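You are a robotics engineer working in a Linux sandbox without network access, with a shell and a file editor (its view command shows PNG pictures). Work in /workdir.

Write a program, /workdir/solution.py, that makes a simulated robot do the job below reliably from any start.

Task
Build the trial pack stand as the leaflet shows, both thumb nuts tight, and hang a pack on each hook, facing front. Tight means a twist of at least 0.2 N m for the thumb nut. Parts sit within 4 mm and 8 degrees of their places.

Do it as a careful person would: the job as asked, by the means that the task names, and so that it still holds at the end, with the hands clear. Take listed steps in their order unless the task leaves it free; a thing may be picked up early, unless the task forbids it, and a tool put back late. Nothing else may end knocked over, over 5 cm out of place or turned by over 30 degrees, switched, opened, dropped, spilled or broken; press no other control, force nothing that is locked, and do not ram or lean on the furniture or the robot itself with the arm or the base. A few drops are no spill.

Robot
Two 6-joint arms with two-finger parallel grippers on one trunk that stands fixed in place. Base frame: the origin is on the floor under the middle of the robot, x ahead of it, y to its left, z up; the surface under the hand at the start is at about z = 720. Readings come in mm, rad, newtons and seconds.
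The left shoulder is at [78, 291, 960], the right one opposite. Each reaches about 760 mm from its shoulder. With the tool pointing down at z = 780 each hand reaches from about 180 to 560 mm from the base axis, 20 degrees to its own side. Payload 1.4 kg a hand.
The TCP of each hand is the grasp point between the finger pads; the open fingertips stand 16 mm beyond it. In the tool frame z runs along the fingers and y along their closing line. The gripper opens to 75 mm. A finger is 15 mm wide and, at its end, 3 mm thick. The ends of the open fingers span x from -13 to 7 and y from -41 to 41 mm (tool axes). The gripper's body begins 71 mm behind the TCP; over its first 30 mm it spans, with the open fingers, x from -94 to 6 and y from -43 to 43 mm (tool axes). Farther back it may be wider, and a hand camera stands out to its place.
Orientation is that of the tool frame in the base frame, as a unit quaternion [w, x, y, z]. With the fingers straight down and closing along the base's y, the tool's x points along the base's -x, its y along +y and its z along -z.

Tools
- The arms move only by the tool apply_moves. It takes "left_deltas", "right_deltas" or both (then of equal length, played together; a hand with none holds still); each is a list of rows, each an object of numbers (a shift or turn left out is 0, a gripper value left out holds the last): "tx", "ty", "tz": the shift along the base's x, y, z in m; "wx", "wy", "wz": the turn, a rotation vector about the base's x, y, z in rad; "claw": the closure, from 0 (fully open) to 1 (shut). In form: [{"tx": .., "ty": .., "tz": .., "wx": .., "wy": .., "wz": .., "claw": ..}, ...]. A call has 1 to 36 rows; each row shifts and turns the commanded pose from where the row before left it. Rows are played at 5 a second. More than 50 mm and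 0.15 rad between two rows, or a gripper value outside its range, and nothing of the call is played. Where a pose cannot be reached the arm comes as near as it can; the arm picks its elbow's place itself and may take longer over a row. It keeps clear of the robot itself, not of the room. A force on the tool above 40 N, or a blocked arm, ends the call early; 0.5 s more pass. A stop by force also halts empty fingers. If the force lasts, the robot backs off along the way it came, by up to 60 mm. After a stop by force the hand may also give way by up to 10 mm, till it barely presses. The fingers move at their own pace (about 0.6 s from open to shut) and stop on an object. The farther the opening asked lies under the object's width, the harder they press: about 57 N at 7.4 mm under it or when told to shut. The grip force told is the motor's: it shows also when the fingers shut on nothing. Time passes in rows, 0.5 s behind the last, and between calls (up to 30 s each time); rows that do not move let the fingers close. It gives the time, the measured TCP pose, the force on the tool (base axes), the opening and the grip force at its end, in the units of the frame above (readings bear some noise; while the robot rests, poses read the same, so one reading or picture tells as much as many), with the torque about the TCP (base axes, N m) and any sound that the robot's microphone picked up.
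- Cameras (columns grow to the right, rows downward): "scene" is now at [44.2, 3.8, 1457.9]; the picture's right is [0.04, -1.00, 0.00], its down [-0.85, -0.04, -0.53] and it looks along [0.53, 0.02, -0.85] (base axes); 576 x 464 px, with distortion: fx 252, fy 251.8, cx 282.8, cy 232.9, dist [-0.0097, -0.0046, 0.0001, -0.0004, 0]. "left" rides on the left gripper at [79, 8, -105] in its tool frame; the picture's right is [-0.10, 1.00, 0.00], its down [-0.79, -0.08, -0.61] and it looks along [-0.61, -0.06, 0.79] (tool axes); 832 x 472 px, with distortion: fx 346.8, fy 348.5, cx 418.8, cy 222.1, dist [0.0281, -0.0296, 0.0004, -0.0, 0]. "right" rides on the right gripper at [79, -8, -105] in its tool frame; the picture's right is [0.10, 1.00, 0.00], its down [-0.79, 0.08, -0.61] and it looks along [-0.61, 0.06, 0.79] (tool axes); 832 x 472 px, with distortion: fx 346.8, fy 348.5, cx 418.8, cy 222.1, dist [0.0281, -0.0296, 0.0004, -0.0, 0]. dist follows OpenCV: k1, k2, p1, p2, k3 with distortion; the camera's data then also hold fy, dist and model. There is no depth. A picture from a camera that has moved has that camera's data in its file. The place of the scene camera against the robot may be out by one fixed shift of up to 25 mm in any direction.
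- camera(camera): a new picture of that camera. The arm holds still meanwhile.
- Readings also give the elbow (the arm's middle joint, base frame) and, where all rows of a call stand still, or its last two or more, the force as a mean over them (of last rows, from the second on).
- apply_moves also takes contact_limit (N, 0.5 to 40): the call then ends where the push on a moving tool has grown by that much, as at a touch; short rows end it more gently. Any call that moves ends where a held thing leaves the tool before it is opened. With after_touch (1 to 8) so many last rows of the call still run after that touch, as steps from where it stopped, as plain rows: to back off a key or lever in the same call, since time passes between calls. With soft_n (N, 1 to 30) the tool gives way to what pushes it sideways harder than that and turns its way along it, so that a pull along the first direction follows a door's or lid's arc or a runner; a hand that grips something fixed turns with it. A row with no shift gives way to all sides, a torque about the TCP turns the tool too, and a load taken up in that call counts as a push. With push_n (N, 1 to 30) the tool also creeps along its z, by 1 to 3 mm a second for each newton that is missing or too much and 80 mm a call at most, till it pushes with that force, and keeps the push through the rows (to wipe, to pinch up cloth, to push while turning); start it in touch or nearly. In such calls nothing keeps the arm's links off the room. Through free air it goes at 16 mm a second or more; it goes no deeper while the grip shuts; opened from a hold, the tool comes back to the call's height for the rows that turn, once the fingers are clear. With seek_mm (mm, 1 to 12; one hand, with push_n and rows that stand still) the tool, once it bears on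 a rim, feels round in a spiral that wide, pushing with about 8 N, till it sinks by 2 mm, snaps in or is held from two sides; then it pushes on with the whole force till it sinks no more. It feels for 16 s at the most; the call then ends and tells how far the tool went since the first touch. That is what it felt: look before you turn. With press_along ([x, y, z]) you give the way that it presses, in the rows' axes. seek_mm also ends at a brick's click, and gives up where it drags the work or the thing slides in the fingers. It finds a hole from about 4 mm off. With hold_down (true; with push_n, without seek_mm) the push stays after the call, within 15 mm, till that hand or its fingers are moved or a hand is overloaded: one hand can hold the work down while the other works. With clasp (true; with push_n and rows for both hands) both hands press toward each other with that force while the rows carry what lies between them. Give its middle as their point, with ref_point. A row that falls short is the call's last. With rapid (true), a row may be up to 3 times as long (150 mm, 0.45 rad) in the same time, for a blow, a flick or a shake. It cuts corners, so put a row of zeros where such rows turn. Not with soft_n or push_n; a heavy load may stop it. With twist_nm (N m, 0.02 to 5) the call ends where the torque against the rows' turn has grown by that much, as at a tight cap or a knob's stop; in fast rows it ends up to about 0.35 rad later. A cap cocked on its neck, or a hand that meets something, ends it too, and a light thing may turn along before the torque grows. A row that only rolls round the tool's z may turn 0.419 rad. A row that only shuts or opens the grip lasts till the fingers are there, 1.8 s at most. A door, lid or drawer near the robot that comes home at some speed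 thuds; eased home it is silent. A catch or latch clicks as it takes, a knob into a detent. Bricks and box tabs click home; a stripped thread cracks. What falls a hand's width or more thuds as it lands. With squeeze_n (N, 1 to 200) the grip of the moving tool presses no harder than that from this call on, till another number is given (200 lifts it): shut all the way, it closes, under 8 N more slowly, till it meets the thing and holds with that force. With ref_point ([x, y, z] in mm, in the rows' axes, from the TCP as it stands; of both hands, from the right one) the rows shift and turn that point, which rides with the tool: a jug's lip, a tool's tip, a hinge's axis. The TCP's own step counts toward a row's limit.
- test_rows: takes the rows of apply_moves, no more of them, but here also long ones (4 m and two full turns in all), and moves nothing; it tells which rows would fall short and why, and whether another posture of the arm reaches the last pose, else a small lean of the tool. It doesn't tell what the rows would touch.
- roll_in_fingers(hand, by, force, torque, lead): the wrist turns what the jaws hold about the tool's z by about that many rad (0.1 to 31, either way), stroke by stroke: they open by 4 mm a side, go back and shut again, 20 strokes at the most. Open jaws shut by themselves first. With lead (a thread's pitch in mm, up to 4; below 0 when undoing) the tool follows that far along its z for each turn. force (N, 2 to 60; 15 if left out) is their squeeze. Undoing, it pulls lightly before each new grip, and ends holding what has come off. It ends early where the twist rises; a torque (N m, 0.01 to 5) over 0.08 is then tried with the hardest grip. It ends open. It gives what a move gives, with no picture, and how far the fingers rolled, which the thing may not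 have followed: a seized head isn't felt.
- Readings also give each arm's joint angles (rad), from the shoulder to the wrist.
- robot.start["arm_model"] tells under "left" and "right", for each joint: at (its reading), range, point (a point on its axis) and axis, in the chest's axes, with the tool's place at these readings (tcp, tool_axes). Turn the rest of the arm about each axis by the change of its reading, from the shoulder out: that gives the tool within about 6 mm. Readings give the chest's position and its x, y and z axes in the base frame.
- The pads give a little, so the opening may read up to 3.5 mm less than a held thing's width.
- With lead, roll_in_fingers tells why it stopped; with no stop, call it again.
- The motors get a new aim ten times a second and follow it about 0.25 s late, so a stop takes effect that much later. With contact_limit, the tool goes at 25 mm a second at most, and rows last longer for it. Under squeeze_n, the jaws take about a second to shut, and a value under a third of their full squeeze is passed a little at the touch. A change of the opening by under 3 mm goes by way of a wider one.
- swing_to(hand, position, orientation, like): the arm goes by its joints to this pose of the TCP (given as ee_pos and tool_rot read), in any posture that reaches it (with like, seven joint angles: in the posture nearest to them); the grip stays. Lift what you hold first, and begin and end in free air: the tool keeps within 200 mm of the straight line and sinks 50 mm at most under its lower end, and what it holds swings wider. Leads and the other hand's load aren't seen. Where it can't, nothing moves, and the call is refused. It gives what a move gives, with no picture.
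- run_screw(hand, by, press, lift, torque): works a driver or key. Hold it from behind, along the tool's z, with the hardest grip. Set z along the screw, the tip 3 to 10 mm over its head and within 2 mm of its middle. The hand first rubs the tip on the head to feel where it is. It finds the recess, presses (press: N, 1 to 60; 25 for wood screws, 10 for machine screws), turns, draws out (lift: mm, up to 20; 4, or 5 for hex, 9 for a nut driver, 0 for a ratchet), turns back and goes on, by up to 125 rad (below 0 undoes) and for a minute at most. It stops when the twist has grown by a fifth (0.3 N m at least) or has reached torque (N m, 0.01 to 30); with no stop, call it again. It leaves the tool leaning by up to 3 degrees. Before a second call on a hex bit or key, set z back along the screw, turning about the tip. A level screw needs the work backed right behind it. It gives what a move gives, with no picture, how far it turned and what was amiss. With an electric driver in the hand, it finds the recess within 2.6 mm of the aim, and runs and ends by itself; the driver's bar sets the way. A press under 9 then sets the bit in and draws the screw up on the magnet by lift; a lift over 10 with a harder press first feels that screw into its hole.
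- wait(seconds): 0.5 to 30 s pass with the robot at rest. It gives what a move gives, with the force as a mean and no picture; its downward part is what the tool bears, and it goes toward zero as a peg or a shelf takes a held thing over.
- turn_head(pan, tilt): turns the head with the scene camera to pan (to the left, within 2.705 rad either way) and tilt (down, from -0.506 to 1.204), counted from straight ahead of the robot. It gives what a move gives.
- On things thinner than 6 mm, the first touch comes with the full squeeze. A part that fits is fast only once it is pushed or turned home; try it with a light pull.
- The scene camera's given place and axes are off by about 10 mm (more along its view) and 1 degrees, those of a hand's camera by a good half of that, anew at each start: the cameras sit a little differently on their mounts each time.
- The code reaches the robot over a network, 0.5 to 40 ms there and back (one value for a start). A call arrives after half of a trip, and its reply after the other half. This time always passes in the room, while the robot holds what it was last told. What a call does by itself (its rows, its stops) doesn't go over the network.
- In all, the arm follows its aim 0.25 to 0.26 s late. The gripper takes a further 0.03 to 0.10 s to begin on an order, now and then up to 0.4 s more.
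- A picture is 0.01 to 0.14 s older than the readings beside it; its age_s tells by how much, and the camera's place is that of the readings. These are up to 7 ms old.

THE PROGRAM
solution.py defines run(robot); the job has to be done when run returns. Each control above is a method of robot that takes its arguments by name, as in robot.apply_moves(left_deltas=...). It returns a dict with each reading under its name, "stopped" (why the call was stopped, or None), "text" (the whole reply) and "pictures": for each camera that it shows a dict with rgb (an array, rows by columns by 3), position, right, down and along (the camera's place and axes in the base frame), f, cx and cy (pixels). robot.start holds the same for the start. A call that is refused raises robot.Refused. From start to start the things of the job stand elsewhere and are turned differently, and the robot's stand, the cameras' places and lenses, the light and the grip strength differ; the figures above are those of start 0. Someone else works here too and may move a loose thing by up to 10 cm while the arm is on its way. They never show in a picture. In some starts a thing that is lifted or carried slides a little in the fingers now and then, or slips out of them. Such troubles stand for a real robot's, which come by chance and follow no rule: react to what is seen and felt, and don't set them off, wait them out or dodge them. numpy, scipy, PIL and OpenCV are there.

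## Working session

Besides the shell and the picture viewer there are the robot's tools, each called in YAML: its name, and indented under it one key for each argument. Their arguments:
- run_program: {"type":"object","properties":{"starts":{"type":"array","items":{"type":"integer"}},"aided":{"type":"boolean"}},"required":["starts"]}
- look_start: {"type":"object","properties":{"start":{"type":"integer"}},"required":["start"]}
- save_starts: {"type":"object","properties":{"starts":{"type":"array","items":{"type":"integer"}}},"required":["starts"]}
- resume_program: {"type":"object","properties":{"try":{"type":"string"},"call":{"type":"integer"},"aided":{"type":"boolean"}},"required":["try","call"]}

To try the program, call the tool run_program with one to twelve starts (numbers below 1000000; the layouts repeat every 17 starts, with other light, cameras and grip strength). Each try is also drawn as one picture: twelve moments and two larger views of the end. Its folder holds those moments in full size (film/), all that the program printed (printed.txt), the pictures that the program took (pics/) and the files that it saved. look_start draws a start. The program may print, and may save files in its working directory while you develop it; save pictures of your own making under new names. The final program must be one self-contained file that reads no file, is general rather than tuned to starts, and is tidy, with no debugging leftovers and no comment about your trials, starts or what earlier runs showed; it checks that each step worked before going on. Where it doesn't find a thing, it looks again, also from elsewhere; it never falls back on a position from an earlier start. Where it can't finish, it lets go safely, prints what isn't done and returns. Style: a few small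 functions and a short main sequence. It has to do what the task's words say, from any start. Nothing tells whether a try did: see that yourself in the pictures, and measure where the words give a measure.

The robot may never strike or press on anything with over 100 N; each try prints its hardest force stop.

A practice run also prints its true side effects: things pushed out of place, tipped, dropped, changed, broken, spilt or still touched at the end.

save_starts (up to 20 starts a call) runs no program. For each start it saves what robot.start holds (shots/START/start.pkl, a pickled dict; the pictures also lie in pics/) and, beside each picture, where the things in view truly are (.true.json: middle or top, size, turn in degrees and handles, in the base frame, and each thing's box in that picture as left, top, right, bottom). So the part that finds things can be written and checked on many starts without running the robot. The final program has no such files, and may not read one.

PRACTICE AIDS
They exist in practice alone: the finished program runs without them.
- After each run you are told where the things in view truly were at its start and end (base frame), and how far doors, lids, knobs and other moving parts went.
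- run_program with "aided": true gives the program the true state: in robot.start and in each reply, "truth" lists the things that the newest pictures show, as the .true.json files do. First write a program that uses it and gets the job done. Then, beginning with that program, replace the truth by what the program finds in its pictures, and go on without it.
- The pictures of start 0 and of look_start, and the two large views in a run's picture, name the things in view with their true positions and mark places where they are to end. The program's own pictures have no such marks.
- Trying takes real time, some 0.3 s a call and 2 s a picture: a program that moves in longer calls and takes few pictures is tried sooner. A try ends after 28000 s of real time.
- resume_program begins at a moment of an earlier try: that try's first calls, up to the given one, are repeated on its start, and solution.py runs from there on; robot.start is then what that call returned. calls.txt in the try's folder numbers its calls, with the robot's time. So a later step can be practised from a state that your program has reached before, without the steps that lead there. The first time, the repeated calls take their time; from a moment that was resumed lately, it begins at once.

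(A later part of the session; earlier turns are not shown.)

View /tmp/a.png

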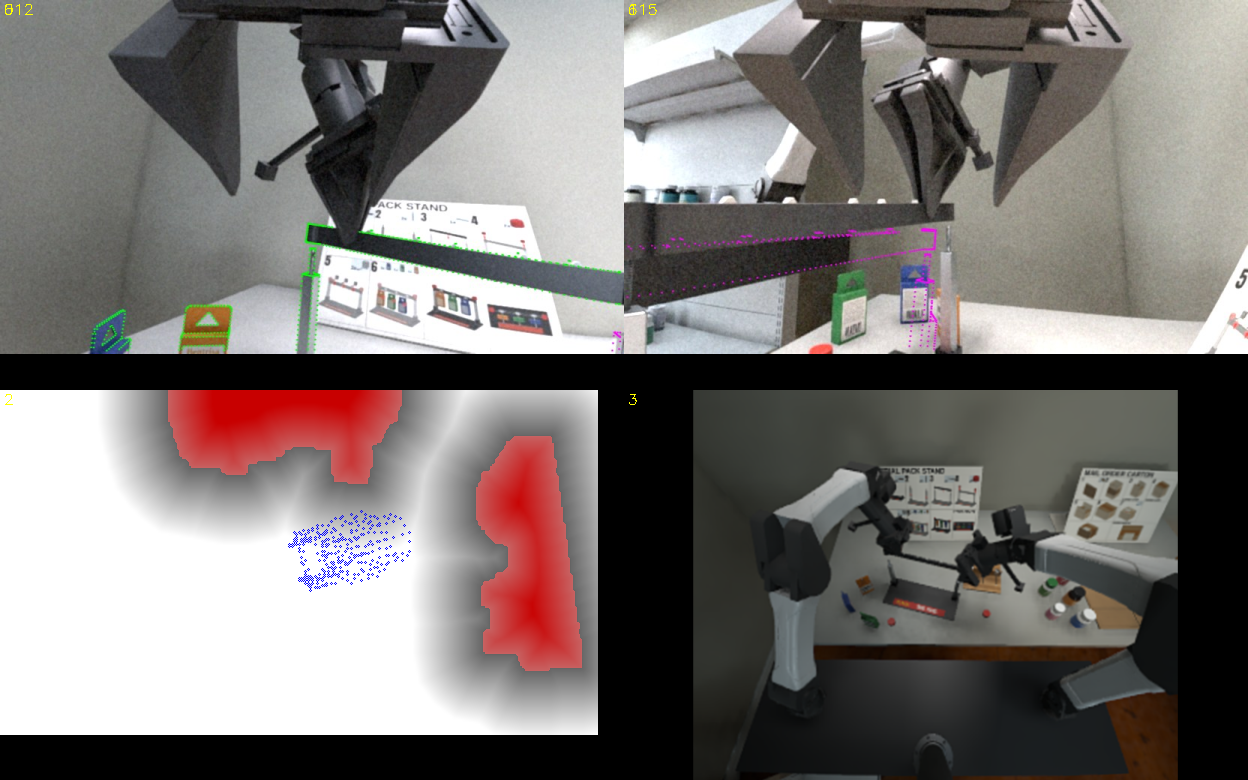

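```bash
cd /workdir/dev; wc src/*.py; cat src/a_geo.py src/b_shapes.py src/c_vision.py
```

```text
   101    398   2678 src/a_geo.py
   240   1367  11323 src/b_shapes.py
   184   1282  10295 src/c_vision.py
   177   1050   8455 src/d_belief.py
    71    507   3647 src/e_parts.py
   180   1197  10083 src/f_sight.py
   212   1188  10209 src/g_arms.py
   187   1132   9972 src/h_look.py
   178   1263  10199 src/i_plan.py
   131    697   6357 src/j_hands.py
   259   1595  13944 src/k_fit.py
   103    489   4618 src/l_job.py
  2023  12165 101780 total
"""Builds the trial pack stand and hangs the three packs on it.

Every part has a wire model. The models are matched to the edges in the pictures, and one Kalman
filter keeps the places of the parts together with the errors of the arms and the cameras.
Lengths are in mm; poses are 4 x 4 matrices. A part's x runs to the right as seen from its front,
its y to its rear and its z up.
"""
from collections import namedtuple
from contextlib import suppress
from copy import deepcopy
from functools import lru_cache
from itertools import islice, product, takewhile

import cv2
import numpy as np
from numpy.linalg import inv, norm, solve
from scipy.spatial import ConvexHull

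DEG = np.pi / 180
TABLE = 720.0
SIDE = {'left': 1, 'right': -1}
EYE = np.eye(4)
DOWN = np.diag([-1.0, 1, -1, 1])
CHANCE = np.random.default_rng(0)


class Setback(Exception):
    """A step did not work out; it may be tried again."""


class Blocked(Setback):
    """There is no way for an arm; it has not moved."""


# ---------------------------------------------------------------- poses

def shift(x=0.0, y=0.0, z=0.0):
    return np.array([[1, 0, 0, x], [0, 1, 0, y], [0, 0, 1, z], [0, 0, 0, 1.0]])


def turn(axis, degrees):
    i, j = (axis + 1) % 3, (axis + 2) % 3
    pose = np.eye(4)
    pose[i, i] = pose[j, j] = np.cos(degrees * DEG)
    pose[j, i] = np.sin(degrees * DEG)
    pose[i, j] = -pose[j, i]
    return pose


def rx(degrees):
    return turn(0, degrees)


def ry(degrees):
    return turn(1, degrees)


def rz(degrees):
    return turn(2, degrees)


def apply(pose, points):
    return np.asarray(points, float) @ pose[:3, :3].T + pose[:3, 3]


def twist(step):
    """The pose for a shift and a rotation vector."""
    pose = shift(*step[:3])
    pose[:3, :3] = cv2.Rodrigues(np.array(step[3:], float))[0]
    return pose


def untwist(pose):
    return np.r_[pose[:3, 3], cv2.Rodrigues(pose[:3, :3].copy())[0].ravel()]


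def between(start, end):
    """The shift and the turn from one pose to another, in the base's axes."""
    return np.r_[end[:3, 3] - start[:3, 3], untwist(end @ inv(start))[3:]]


def stepped(pose, step):
    return shift(*(pose[:3, 3] + step[:3])) @ twist(np.r_[0, 0, 0, step[3:]]) @ shift(*-pose[:3, 3]) @ pose


def adjoint(pose):
    rot, out = pose[:3, :3], np.zeros((6, 6))
    out[:3, :3] = out[3:, 3:] = rot
    out[:3, 3:] = np.cross(pose[:3, 3], rot.T).T
    return out


def spread(x, y, z, about_x, about_y, about_z):
    """A covariance from deviations in mm and degrees."""
    return np.diag([x, y, z, about_x * DEG, about_y * DEG, about_z * DEG]) ** 2


def unit(vectors):
    return vectors / (norm(vectors, axis=-1, keepdims=True) + 1e-12)


# ---------------------------------------------------------------- models

def box(x0, x1, y0, y1):
    return np.array([[x0, y0], [x1, y0], [x1, y1], [x0, y1]], float)


def square(half, x=0, y=0):
    return box(x - half, x + half, y - half, y + half)


def disc(radius, x=0, y=0, corners=20):
    angles = np.arange(corners) * 2 * np.pi / corners
    return np.c_[x + radius * np.cos(angles), y + radius * np.sin(angles)]


def level(outline, z, frame=EYE):
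    return apply(frame, np.c_[outline, np.full(len(outline), z)])


class Shape:
    """Convex solids, the edges that a camera sees on them and spots of known colour."""

    def __init__(self, spacing, contrast=8):
        self.spacing, self.contrast = spacing, contrast
        self.solids, self.hulls, self.rims, self.lines, self.marks = [], [], [], [], []

    def edge(self, start, end, face, other_face, seen=True, smooth=False):
        length = norm(end - start)
        count = max(1, int(length / self.spacing + 0.6))
        self.rims += list(np.linspace(start, end, 2 + int(length / max(7, self.spacing))))
        for t in (np.arange(count) + 0.5) / count if seen else ():
            self.lines.append(np.r_[start + t * (end - start), (end - start) / length, face, other_face, smooth, length / count])

    def outline(self, outline, z, frame=EYE):
        points = level(outline, z + 0.01, frame)
        for start, end in zip(points, np.roll(points, -1, 0)):
            self.edge(start, end, frame[:3, 2], frame[:3, 2])

    def prism(self, outline, z0, z1, frame=EYE, top=None, seen='bottom top sides'):
        low, high = level(outline, z0, frame), level(outline if top is None else top, z1, frame)
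        self.solids.append(np.unique(ConvexHull(np.r_[low, high]).equations.round(5), axis=0))
        self.hulls.append(np.linspace(low, high, 5).reshape(-1, 3))
        faces, up = unit(np.cross(np.roll(low, -1, 0) - low, high - low)), frame[:3, 2]
        for i in range(len(low)):
            self.edge(low[i - 1], low[i], faces[i - 1], -up, 'bottom' in seen)
            self.edge(high[i - 1], high[i], faces[i - 1], up, 'top' in seen)
            self.edge(low[i], high[i], faces[i - 1], faces[i], 'sides' in seen, faces[i - 1] @ faces[i] > 0.8)

    def paint(self, colour, xs, ys, z, frame=EYE):
        for point in level(list(product(xs, ys)), z + 0.01, frame):
            self.marks.append(np.r_[point, frame[:3, 2], COLOURS.index(colour)])

    def finish(self):
        lines, marks = np.reshape(self.lines, (-1, 14)), np.reshape(self.marks, (-1, 7))
        self.points, self.along, self.faces = lines[:, :3], lines[:, 3:6], lines[:, 6:12].reshape(-1, 2, 3)
        self.smooth, self.lengths = lines[:, 12] > 0, lines[:, 13]
        self.spots, self.spot_faces, self.colours = marks[:, :3], marks[:, 3:6], marks[:, 6].astype(int)
        self.planes = np.vstack(self.solids)
        self.firsts = np.cumsum([0] + [len(solid) for solid in self.solids[:-1]])
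        rims = np.array(self.rims)
        self.dots = rims[np.unique((rims / 2.5).round(), axis=0, return_index=True)[1]]
        self.corners = rims[ConvexHull(rims).vertices]
        self.low, self.high = rims.min(0), rims.max(0)
        self.middle = (self.low + self.high) / 2
        self.radius = norm(rims - self.middle, axis=1).max()
        return self

    def distance(self, points, limit):
        """How near the nearest point comes, up to a limit."""
        points = points[((points > self.low - limit) & (points < self.high + limit)).all(1)]
        if not len(points):
            return limit
        heights = self.planes[:, :3] @ points.T + self.planes[:, 3:]
        return min(limit, np.maximum.reduceat(heights, self.firsts).min())

    def hides(self, eye, points, grown=-0.2):
        height = self.planes[:, :3] @ eye + self.planes[:, 3] - grown
        rate = (points - eye) @ self.planes[:, :3].T + 1e-9
        enter = np.maximum.reduceat(np.where(rate < 0, -height / rate, 0), self.firsts, 1)
        leave = np.minimum.reduceat(np.where(rate > 0, -height / rate, 1), self.firsts, 1)
        return (np.maximum(enter, 0) < np.minimum(leave, 1)).any(1)

    def facing(self, eye, most=1000):
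        """The edge points and the spots that an eye at this place sees."""
        cosines = (unit(eye - self.points)[:, None] * self.faces).sum(2)
        edges = np.flatnonzero(np.where(self.smooth, cosines.prod(1) < 0, cosines.max(1) > 0.03))
        edges = edges[::1 + len(edges) // most]
        spots = np.flatnonzero((unit(eye - self.spots) * self.spot_faces).sum(1) > 0.15)
        return edges[~self.hides(eye, self.points[edges])], spots[~self.hides(eye, self.spots[spots])]


def gap(shape, pose, other, other_pose, limit=30.0):
    """The clearance between two shapes, up to a limit."""
    offset = inv(other_pose) @ pose
    if norm(apply(offset, shape.middle) - other.middle) > shape.radius + other.radius + limit:
        return limit
    limit = other.distance(apply(offset, shape.dots), limit)
    return shape.distance(apply(inv(offset), other.dots), limit) if limit > 0 else limit


COLOURS = ['red', 'orange', 'green', 'blue', 'dark', 'pale']
SOCKET_X, SOCKET_Y, PLATE, SOCKET_FLOOR, SOCKET_TOP = 122.0, 30.0, 5.0, 8.0, 35.0
SHOULDER, STUD_TOP, BAR_HEIGHT, NUT_HEIGHT = 130.0, 158.0, 20.0, 16.0
HOOK_PITCH, ROD_Z, ROD_TIP, HOLE_TOP = 73.0, -14.0, np.array([0, -62.3, -8.5]), 88.0


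def base_shape():
    shape = Shape(6)
    shape.prism(box(-140, 140, -60, 60), 0, PLATE)
    shape.outline(box(-100, 100, -55.1, -28.8), PLATE + 0.3)
    shape.paint('red', np.linspace(-90, 90, 10), [-48, -36], PLATE)
    shape.paint('dark', np.linspace(-125, 125, 9), [-10, 48], PLATE)
    shape.spacing = 3
    for x in (-SOCKET_X, SOCKET_X):
        shape.prism(square(10.6, x, SOCKET_Y), PLATE, SOCKET_TOP)
        shape.outline(square(7.4, x, SOCKET_Y), SOCKET_TOP)
    return shape.finish()


def holder_shape():
    shape = Shape(6)
    shape.prism(box(-75, 75, -85, 85), 0, 10)
    shape.prism(box(-72, 72, -8, -2), 10, 45)
    for x in (-40, 40):
        shape.prism(square(14, x, 60), 10, 28)
    shape.paint('orange', [-66, -26, 26, 66], [-76, -45, 30, 76], 10)
    shape.paint('pale', [-88, 88], [-60, 0, 60], 0)
    shape.paint('pale', [-50, 0, 50], [-98, 110], 0)
    return shape.finish()


def post_shape():
    shape = Shape(5)
    shape.prism(square(7), 0, SHOULDER, seen='sides')
    shape.prism(disc(3, corners=12), SHOULDER, STUD_TOP, seen='top sides')
    shape.spacing = 1.5
    shape.prism(square(7), 0, SHOULDER, seen='bottom top')
    return shape.finish()


def bar_shape():
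    shape = Shape(4)
    shape.prism(box(-113.5, 113.5, -3, 3), 0, BAR_HEIGHT, seen='bottom top')
    shape.spacing = 1.8
    for x in (-SOCKET_X, SOCKET_X):
        shape.prism(disc(9, x), 0, BAR_HEIGHT)
        shape.outline(disc(3.5, x, corners=10), BAR_HEIGHT)
    for hook, side in product((-HOOK_PITCH, 0, HOOK_PITCH), (-14.5, 14.5)):
        stop = np.array([[-3, 0.1], [3, 0.1], [1.5, 3], [-1.5, 3]]) + [hook + side, BAR_HEIGHT]
        shape.prism(stop, -3, 3, rx(90), seen='sides')
    for frame, z in ((rx(90), 3), (rz(180) @ rx(90), 3)):
        shape.paint('dark', np.linspace(-105, 105, 8), [10], z, frame)
    shape.paint('dark', [-128, -100, -73, -37, 0, 37, 73, 100, 128], [0], BAR_HEIGHT)
    shape.paint('pale', [-100, -50, 0, 50, 100], [-24, 24], 0)
    shape.paint('pale', [-148, 148], [0], 0)
    return shape.finish()


def nut_shape():
    shape = Shape(2)
    shape.prism(disc(13.5, corners=32), 0, NUT_HEIGHT)
    shape.paint('red', [-6, 6], [-6, 6], NUT_HEIGHT)
    for yaw in range(0, 360, 45):
        shape.paint('red', [0], [8], 13.5, rz(yaw) @ rx(90))
        shape.paint('pale', [23], [0], 0, rz(yaw))
    return shape.finish()


def hook_shape():
    """The origin lies on the top of the bar that the hook hangs on."""
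    shape = Shape(2, contrast=5)
    for yaw, length in ((0, 18.7), (180, 22)):
        leg = np.array([[3.3, 2.6 - length], [6.3, -length], [6.3, 1.5], [3.3, 1.5]])
        shape.prism(leg, -10, 10, rz(yaw + 90) @ rx(90), seen='')
        for start, end, face in ((leg[3] - [0, 1.5], leg[0], [0, -1, 0]), (leg[0], leg[1], [0, -0.65, -0.76]), (leg[1], leg[2] + [0, 1.5], [0, 1, 0])):
            for x in (-10, 10):
                shape.edge(*apply(rz(yaw), [(x, *start), (x, *end), face, (x / 10, 0, 0)]))
        shape.edge(*apply(rz(yaw), [(-10, *leg[1]), (10, *leg[1]), (0, 1, 0), (0, -0.65, -0.76)]))
    shape.prism(box(-10, 10, -6.3, 6.3), 0, 3, seen='top')
    shape.prism(disc(2.2, 0, ROD_Z, 12), 6.3, 52.5, rx(90), seen='sides')
    shape.prism(disc(2.2, corners=12), 0, 11.3, shift(0, -52.5, ROD_Z) @ rx(60.7), seen='top sides')
    return shape.finish()


def pack_shape(colour):
    shape = Shape(3.5)
    shape.prism(box(-24, 24, -10, 10), 0, 66)
    shape.prism(np.array([[-24, 66], [24, 66], [24, 91], [21, 94], [-21, 94], [-24, 91]]), -1, 1, rx(90))
    for side in (EYE, rz(180)):
        shape.outline(box(-21.2, 21.2, 15.8, 57), 10, side @ rx(90))
        shape.paint(colour, [-12, 12], [62], 10, side @ rx(90))
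        shape.outline(np.array([[-12, 74.4], [12, 74.4], [0, HOLE_TOP]]), 1, side @ rx(90))
        shape.paint(colour, [-17, 17], [72, 86], 1, side @ rx(90))
        shape.paint(colour, [0], [12, 33, 54], 24, side @ rz(90) @ rx(90))
        shape.paint(colour, [-14, 14], [6], 66, side)
        shape.paint('pale', [-14, 14], [32], 10, side @ rx(90))
    return shape.finish()


@lru_cache(None)
def gripper_shape(opening, with_arm=True):
    """Fingers, palm and, with_arm, the motors and the camera; in the tool's frame."""
    shape = Shape(22)
    for side in (-1, 1):
        slices = [(z, box(back, 7, *sorted([side * opening / 2, side * (opening / 2 + thick)])))
                  for z, back, thick in ((-57, -92, 26), (-33, -49, 16), (-12, -29, 7.5), (16, -5, 3))]
        for (z0, wide), (z1, narrow) in zip(slices, slices[1:]):
            shape.prism(wide, z0, z1, top=narrow, seen='')
    shape.prism(box(-94, 8, -opening / 2 - 26, opening / 2 + 26), -68, -57, seen='')
    shape.prism(box(-94, 8, -45, 45), -101, -57, seen='')
    if with_arm:
        shape.prism(disc(34, -44, corners=8), -135, -101, seen='')
        shape.prism(disc(74, -44, corners=8), -200, -135, seen='')
        shape.prism(disc(50, -44, corners=8), -275, -200, seen='')
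        shape.prism(box(-10, 98, -20, 20), -124, -86, seen='')
    return shape.finish()


@lru_cache(None)
def fingers_shape(opening):
    """The outlines of the fingers as the hand's camera sees them."""
    shape = Shape(2.5)
    shape.prism(square(1), -500, -499, seen='')
    front = np.array([1.0, 0, 0])
    outer = [[6, 2.57, 14], [6, 5.08, 0], [6, 7.7, -14], [6, 10.28, -20], [6, 16.55, -35], [6, 21.2, -46]]
    inner = [[-5.76, 0.09, 14], [-12.07, -0.03, 6], [-18.83, 0, -2], [-31.18, 0.9, -15], [-44.36, 1.8, -30]]
    for side, line in product((-1, 1), (outer, inner)):
        line = (np.array(line) + [0, opening / 2, 0]) * [1, side, 1]
        for start, end in zip(line, line[1:]):
            shape.edge(start, end, front, front)
    return shape.finish()


def deck_shape():
    """The plate that the arms stand on, with the distance that the robot keeps from it."""
    shape = Shape(15)
    shape.prism(box(0, 169, -520, 520), 700, 847, seen='')
    return shape.finish()


# ---------------------------------------------------------------- pictures

class View:
    """A picture with its lens. Points are given in the camera's frame."""

    def __init__(self, picture, camera):
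        self.camera = camera
        self.focal = np.array([picture['f'], picture.get('fy', picture['f'])])
        self.centre = np.array([picture['cx'], picture['cy']])
        self.lens = np.array(picture.get('dist', np.zeros(5)), float)
        left, _, right = np.linalg.svd(np.c_[picture['right'], picture['down'], picture['along']])
        self.told = shift(*picture['position'])
        self.told[:3, :3] = left @ right
        image = cv2.GaussianBlur(picture['rgb'].astype(np.float32), (0, 0), 0.7)
        self.size = np.array(image.shape[1::-1])
        pixels = image[::4, ::4].reshape(-1, 3)
        greys = pixels[pixels.min(1) > 0.7 * pixels.max(1)]
        bright = greys[np.argsort(greys.sum(1))[int(0.8 * len(greys)):int(0.97 * len(greys))]]
        self.image = image * (200 / np.median(bright, 0))

    def project(self, points):
        flat = points[..., :2] / np.maximum(points[..., 2:], 1)
        x, y = flat[..., 0], flat[..., 1]
        square_radius = np.minimum(x * x + y * y, 2.2)
        k1, k2, p1, p2 = self.lens[:4]
        scale = 1 + square_radius * (k1 + k2 * square_radius) + 2 * p1 * y + 2 * p2 * x
        bent = np.stack([x * scale + p2 * square_radius, y * scale + p1 * square_radius], -1)
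        return bent * self.focal + self.centre

    def inside(self, points):
        pixels = self.project(points)
        return (points[..., 2] > 20) & (pixels > 4).all(-1) & (pixels < self.size - 5).all(-1)

    def across(self, points, along):
        """The pixels of edge points and the directions across their edges."""
        pixels = self.project(points)
        return pixels, unit(self.project(points + 0.1 * along) - pixels)[..., ::-1] * [-1, 1]

    def lookup(self, layer, pixels):
        pixels = np.clip(pixels.round(), 0, self.size - 1).astype(int)
        return layer[pixels[..., 1], pixels[..., 0]]

    @lru_cache(2)
    def colours(self):
        """For each pixel and each of COLOURS whether it has that colour."""
        hue, strength, value = cv2.split(cv2.cvtColor(self.image, cv2.COLOR_RGB2HSV))
        vivid = (strength > 0.28) & (value > 30)
        return np.dstack([vivid & ((hue < 15) | (hue > 335)), vivid & (hue >= 15) & (hue < 50),
                          vivid & (hue > 85) & (hue < 175), vivid & (strength > 0.36) & (hue > 195) & (hue < 255),
                          (strength < 0.3) & (value < 110), (strength < 0.22) & (value > 75)])

    @lru_cache(4)
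    def edges(self, blur):
        """Edge strength with twice the edge's direction as a complex number, smeared over some pixels."""
        dx, dy = (cv2.Sobel(self.image, cv2.CV_32F, *order) / 4 for order in ((1, 0), (0, 1)))
        tensor = ((dx + 1j * dy) ** 2).mean(2)
        tensor /= np.abs(tensor) + 14 ** 2
        parts = [cv2.GaussianBlur(part, (0, 0), blur) for part in (tensor.real, tensor.imag)]
        return (parts[0] + 1j * parts[1]) * max(1, 0.8 * blur)

    def nearest_edges(self, pixels, normals, reach, contrast):
        """For each pixel the offset along its normal to the likeliest edge, and that edge's strength."""
        offsets = np.arange(-int(reach) - 2, int(reach) + 3)
        grid = (pixels[:, None, None] + offsets[:, None, None] * normals[:, None, None]
                + np.array([-2, -1, 0, 1, 2])[:, None] * (normals[:, ::-1] * [1, -1])[:, None, None])
        samples = cv2.remap(self.image, grid.reshape(len(pixels), -1, 2).astype(np.float32), None,
                            cv2.INTER_LINEAR, borderMode=cv2.BORDER_REPLICATE)
        profile = samples.reshape(grid.shape[:3] + (3,)).mean(2)
        slope = norm(profile[:, 2:] - profile[:, :-2], axis=2) / np.sqrt(3)
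        middle = slope[:, 1:-1]
        strength = (middle > slope[:, :-2]) * (middle >= slope[:, 2:]) * middle ** 2 / (middle ** 2 + contrast ** 2)
        best = (strength * np.exp(-(offsets[2:-2] / reach) ** 2)).argmax(1)
        rows = np.arange(len(best))
        before, peak, after = slope[rows, best], slope[rows, best + 1], slope[rows, best + 2]
        fine = np.clip(0.5 * (before - after) / np.minimum(before - 2 * peak + after, -1e-6), -0.5, 0.5)
        return offsets[2:-2][best] + fine, strength[rows, best]

    def visible(self, shape, pose, screens):
        """The edge points and spots of a shape that are in the picture and not behind any screen."""
        chosen = []
        for indices, points in zip(shape.facing(inv(pose)[:3, 3]), (shape.points, shape.spots)):
            points = apply(pose, points[indices])
            keep = self.inside(points)
            for other, back, grown in screens:
                keep[keep] = ~other.hides(back[:3, 3], apply(back, points[keep]), grown)
            chosen.append(indices[keep])
        return chosen


class Fit:
    """The pose of a shape in a camera's frame, drawn onto the picture's edges from a first guess."""

    def __init__(self, view, shape, expected, cov, chosen, pose, reaches):
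        self.view, self.shape, self.chosen, self.pose = view, shape, chosen, pose
        prior = inv(cov)
        for reach in reaches:
            self.improve(prior, untwist(inv(expected) @ self.pose), reach)
        offset = untwist(inv(expected) @ self.pose)
        self.surprise = offset @ prior @ offset
        self.merit = (self.score + self.key_score) / 2 - 0.004 * self.surprise

    def rates(self):
        """Pixels, normals and how far each edge point moves along its normal with the pose."""
        local = self.shape.points[self.chosen]
        points = apply(self.pose, local)
        pixels, normals = self.view.across(points, self.shape.along[self.chosen] @ self.pose[:3, :3].T)
        pull = normals * self.view.focal / points[:, 2:]
        pull = np.c_[pull, -(pull * points[:, :2]).sum(1) / points[:, 2]] @ self.pose[:3, :3]
        return pixels, normals, np.c_[pull, np.cross(local, pull)]

    def improve(self, prior, offset, reach):
        pixels, normals, rates = self.rates()
        wanted, strength = self.view.nearest_edges(pixels, normals, reach, self.shape.contrast)
        alone = uncrowded(pixels, normals) if reach < 5 else np.ones(len(pixels))
        step = np.zeros(6)
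        for width in np.maximum(0.6, 0.5 * reach * 0.75 ** np.arange(6)):
            miss = rates @ step - wanted
            weights = alone * np.maximum(0, strength - 0.15) / (1 + (miss / width) ** 2) ** 2 / max(1.3, 2 * width) ** 2
            self.information, self.slope = rates.T @ (rates * weights[:, None]), rates.T @ (weights * miss)
            change = -solve(self.information + prior, self.slope + prior @ (offset + step))
            step += change
        self.slope += self.information @ change
        self.pose = self.pose @ twist(step)
        matches = strength * np.exp(-0.4 * (rates @ step - wanted) ** 2)
        leverage = (rates * solve(rates.T @ rates + prior, rates.T).T).sum(1)
        self.score, self.key_score = np.average(matches, weights=alone), np.average(matches, weights=alone * leverage)


def uncrowded(pixels, normals):
    """Low weights for edges so close to a parallel one that the picture blurs them into one."""
    apart = pixels[None] - pixels[:, None]
    across = np.abs((apart * normals[:, None]).sum(2))
    crowded = (across > 0.8) & (across < 3.5) & ((apart ** 2).sum(2) < 50) & (np.abs(normals @ normals.T) > 0.97)
    return np.where(crowded.any(1), 0.2, 1.0)


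def best_fit(view, shape, expected, cov, screens):
    """The best of several fits begun within the uncertainty, or None if too little is in view."""
    chosen = view.visible(shape, expected, screens)[0]
    if len(chosen) < 14:
        return None
    fit = Fit(view, shape, expected, cov, chosen[::1 + len(chosen) // 120], expected, [2])
    rates = fit.rates()[2]
    doubt = np.sqrt(np.percentile(((rates @ cov) * rates).sum(1), 95))
    reaches = [reach for reach in (24, 13, 7, 4, 2.5) if reach < 2.5 * doubt + 4.1]
    for start in [np.zeros(6), *CHANCE.multivariate_normal(np.zeros(6), 1.5 * cov, int(min(60, 3 * doubt)))]:
        other = Fit(view, shape, expected, cov, fit.chosen, expected @ twist(start), reaches[CHANCE.integers(2) * (doubt > 4):])
        fit = max(fit, other, key=lambda candidate: candidate.merit)
        if fit.merit > 0.8 and len(chosen) > 60 and shape.radius > 100:
            break
    chosen = view.visible(shape, fit.pose, screens)[0]
    return Fit(view, shape, expected, cov, chosen, fit.pose, [3, 2, 2]) if len(chosen) >= 14 else None


def search_tile(view, back, shape, places, rest, screens):
    """Scores a shape resting at these places at every yaw; gives the best pose for each place."""
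    centre = places.mean(0)
    blur = float(np.clip(round(3.5 * view.focal[0] / norm(apply(back, centre))), 1.5, 6))
    offsets = ((places - centre) @ back[:3, :3].T)[:, None]
    yaws = np.arange(0, 360, 5 if shape.radius > 70 else 10 if shape.radius > 25 else 360)
    scores = np.ones((len(yaws), len(places)))
    for yaw, score in zip(yaws, scores):
        pose = back @ shift(*centre) @ rz(yaw) @ rest
        edges, spots = shape.facing(inv(pose)[:3, 3], 90)
        if len(spots):
            pixels = view.project(apply(pose, shape.spots[spots]) + offsets)
            votes = view.lookup(view.colours(), pixels)[:, np.arange(len(spots)), shape.colours[spots]]
            score *= share(votes, view.lookup(screens, pixels))
            score *= score > 0.5
        if score.any():
            points = apply(pose, shape.points[edges])
            normals = view.across(points, shape.along[edges] @ pose[:3, :3].T)[1] @ [1, -1j]
            pixels = view.project(points + offsets[score > 0])
            votes = np.clip((view.lookup(view.edges(blur), pixels) * normals ** 2).real, -0.2, 0.7) / 0.7
            score[score > 0] *= share(votes, view.lookup(screens, pixels))
    return [(column.max(), shift(*place) @ rz(yaws[column.argmax()]) @ rest)
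            for place, column in zip(places, scores.T) if column.max() > 0.2]


def share(votes, unseen):
    """The mean vote of each row; what cannot be seen counts as a weak vote."""
    return np.where(unseen, 0.35, votes).mean(1)
```

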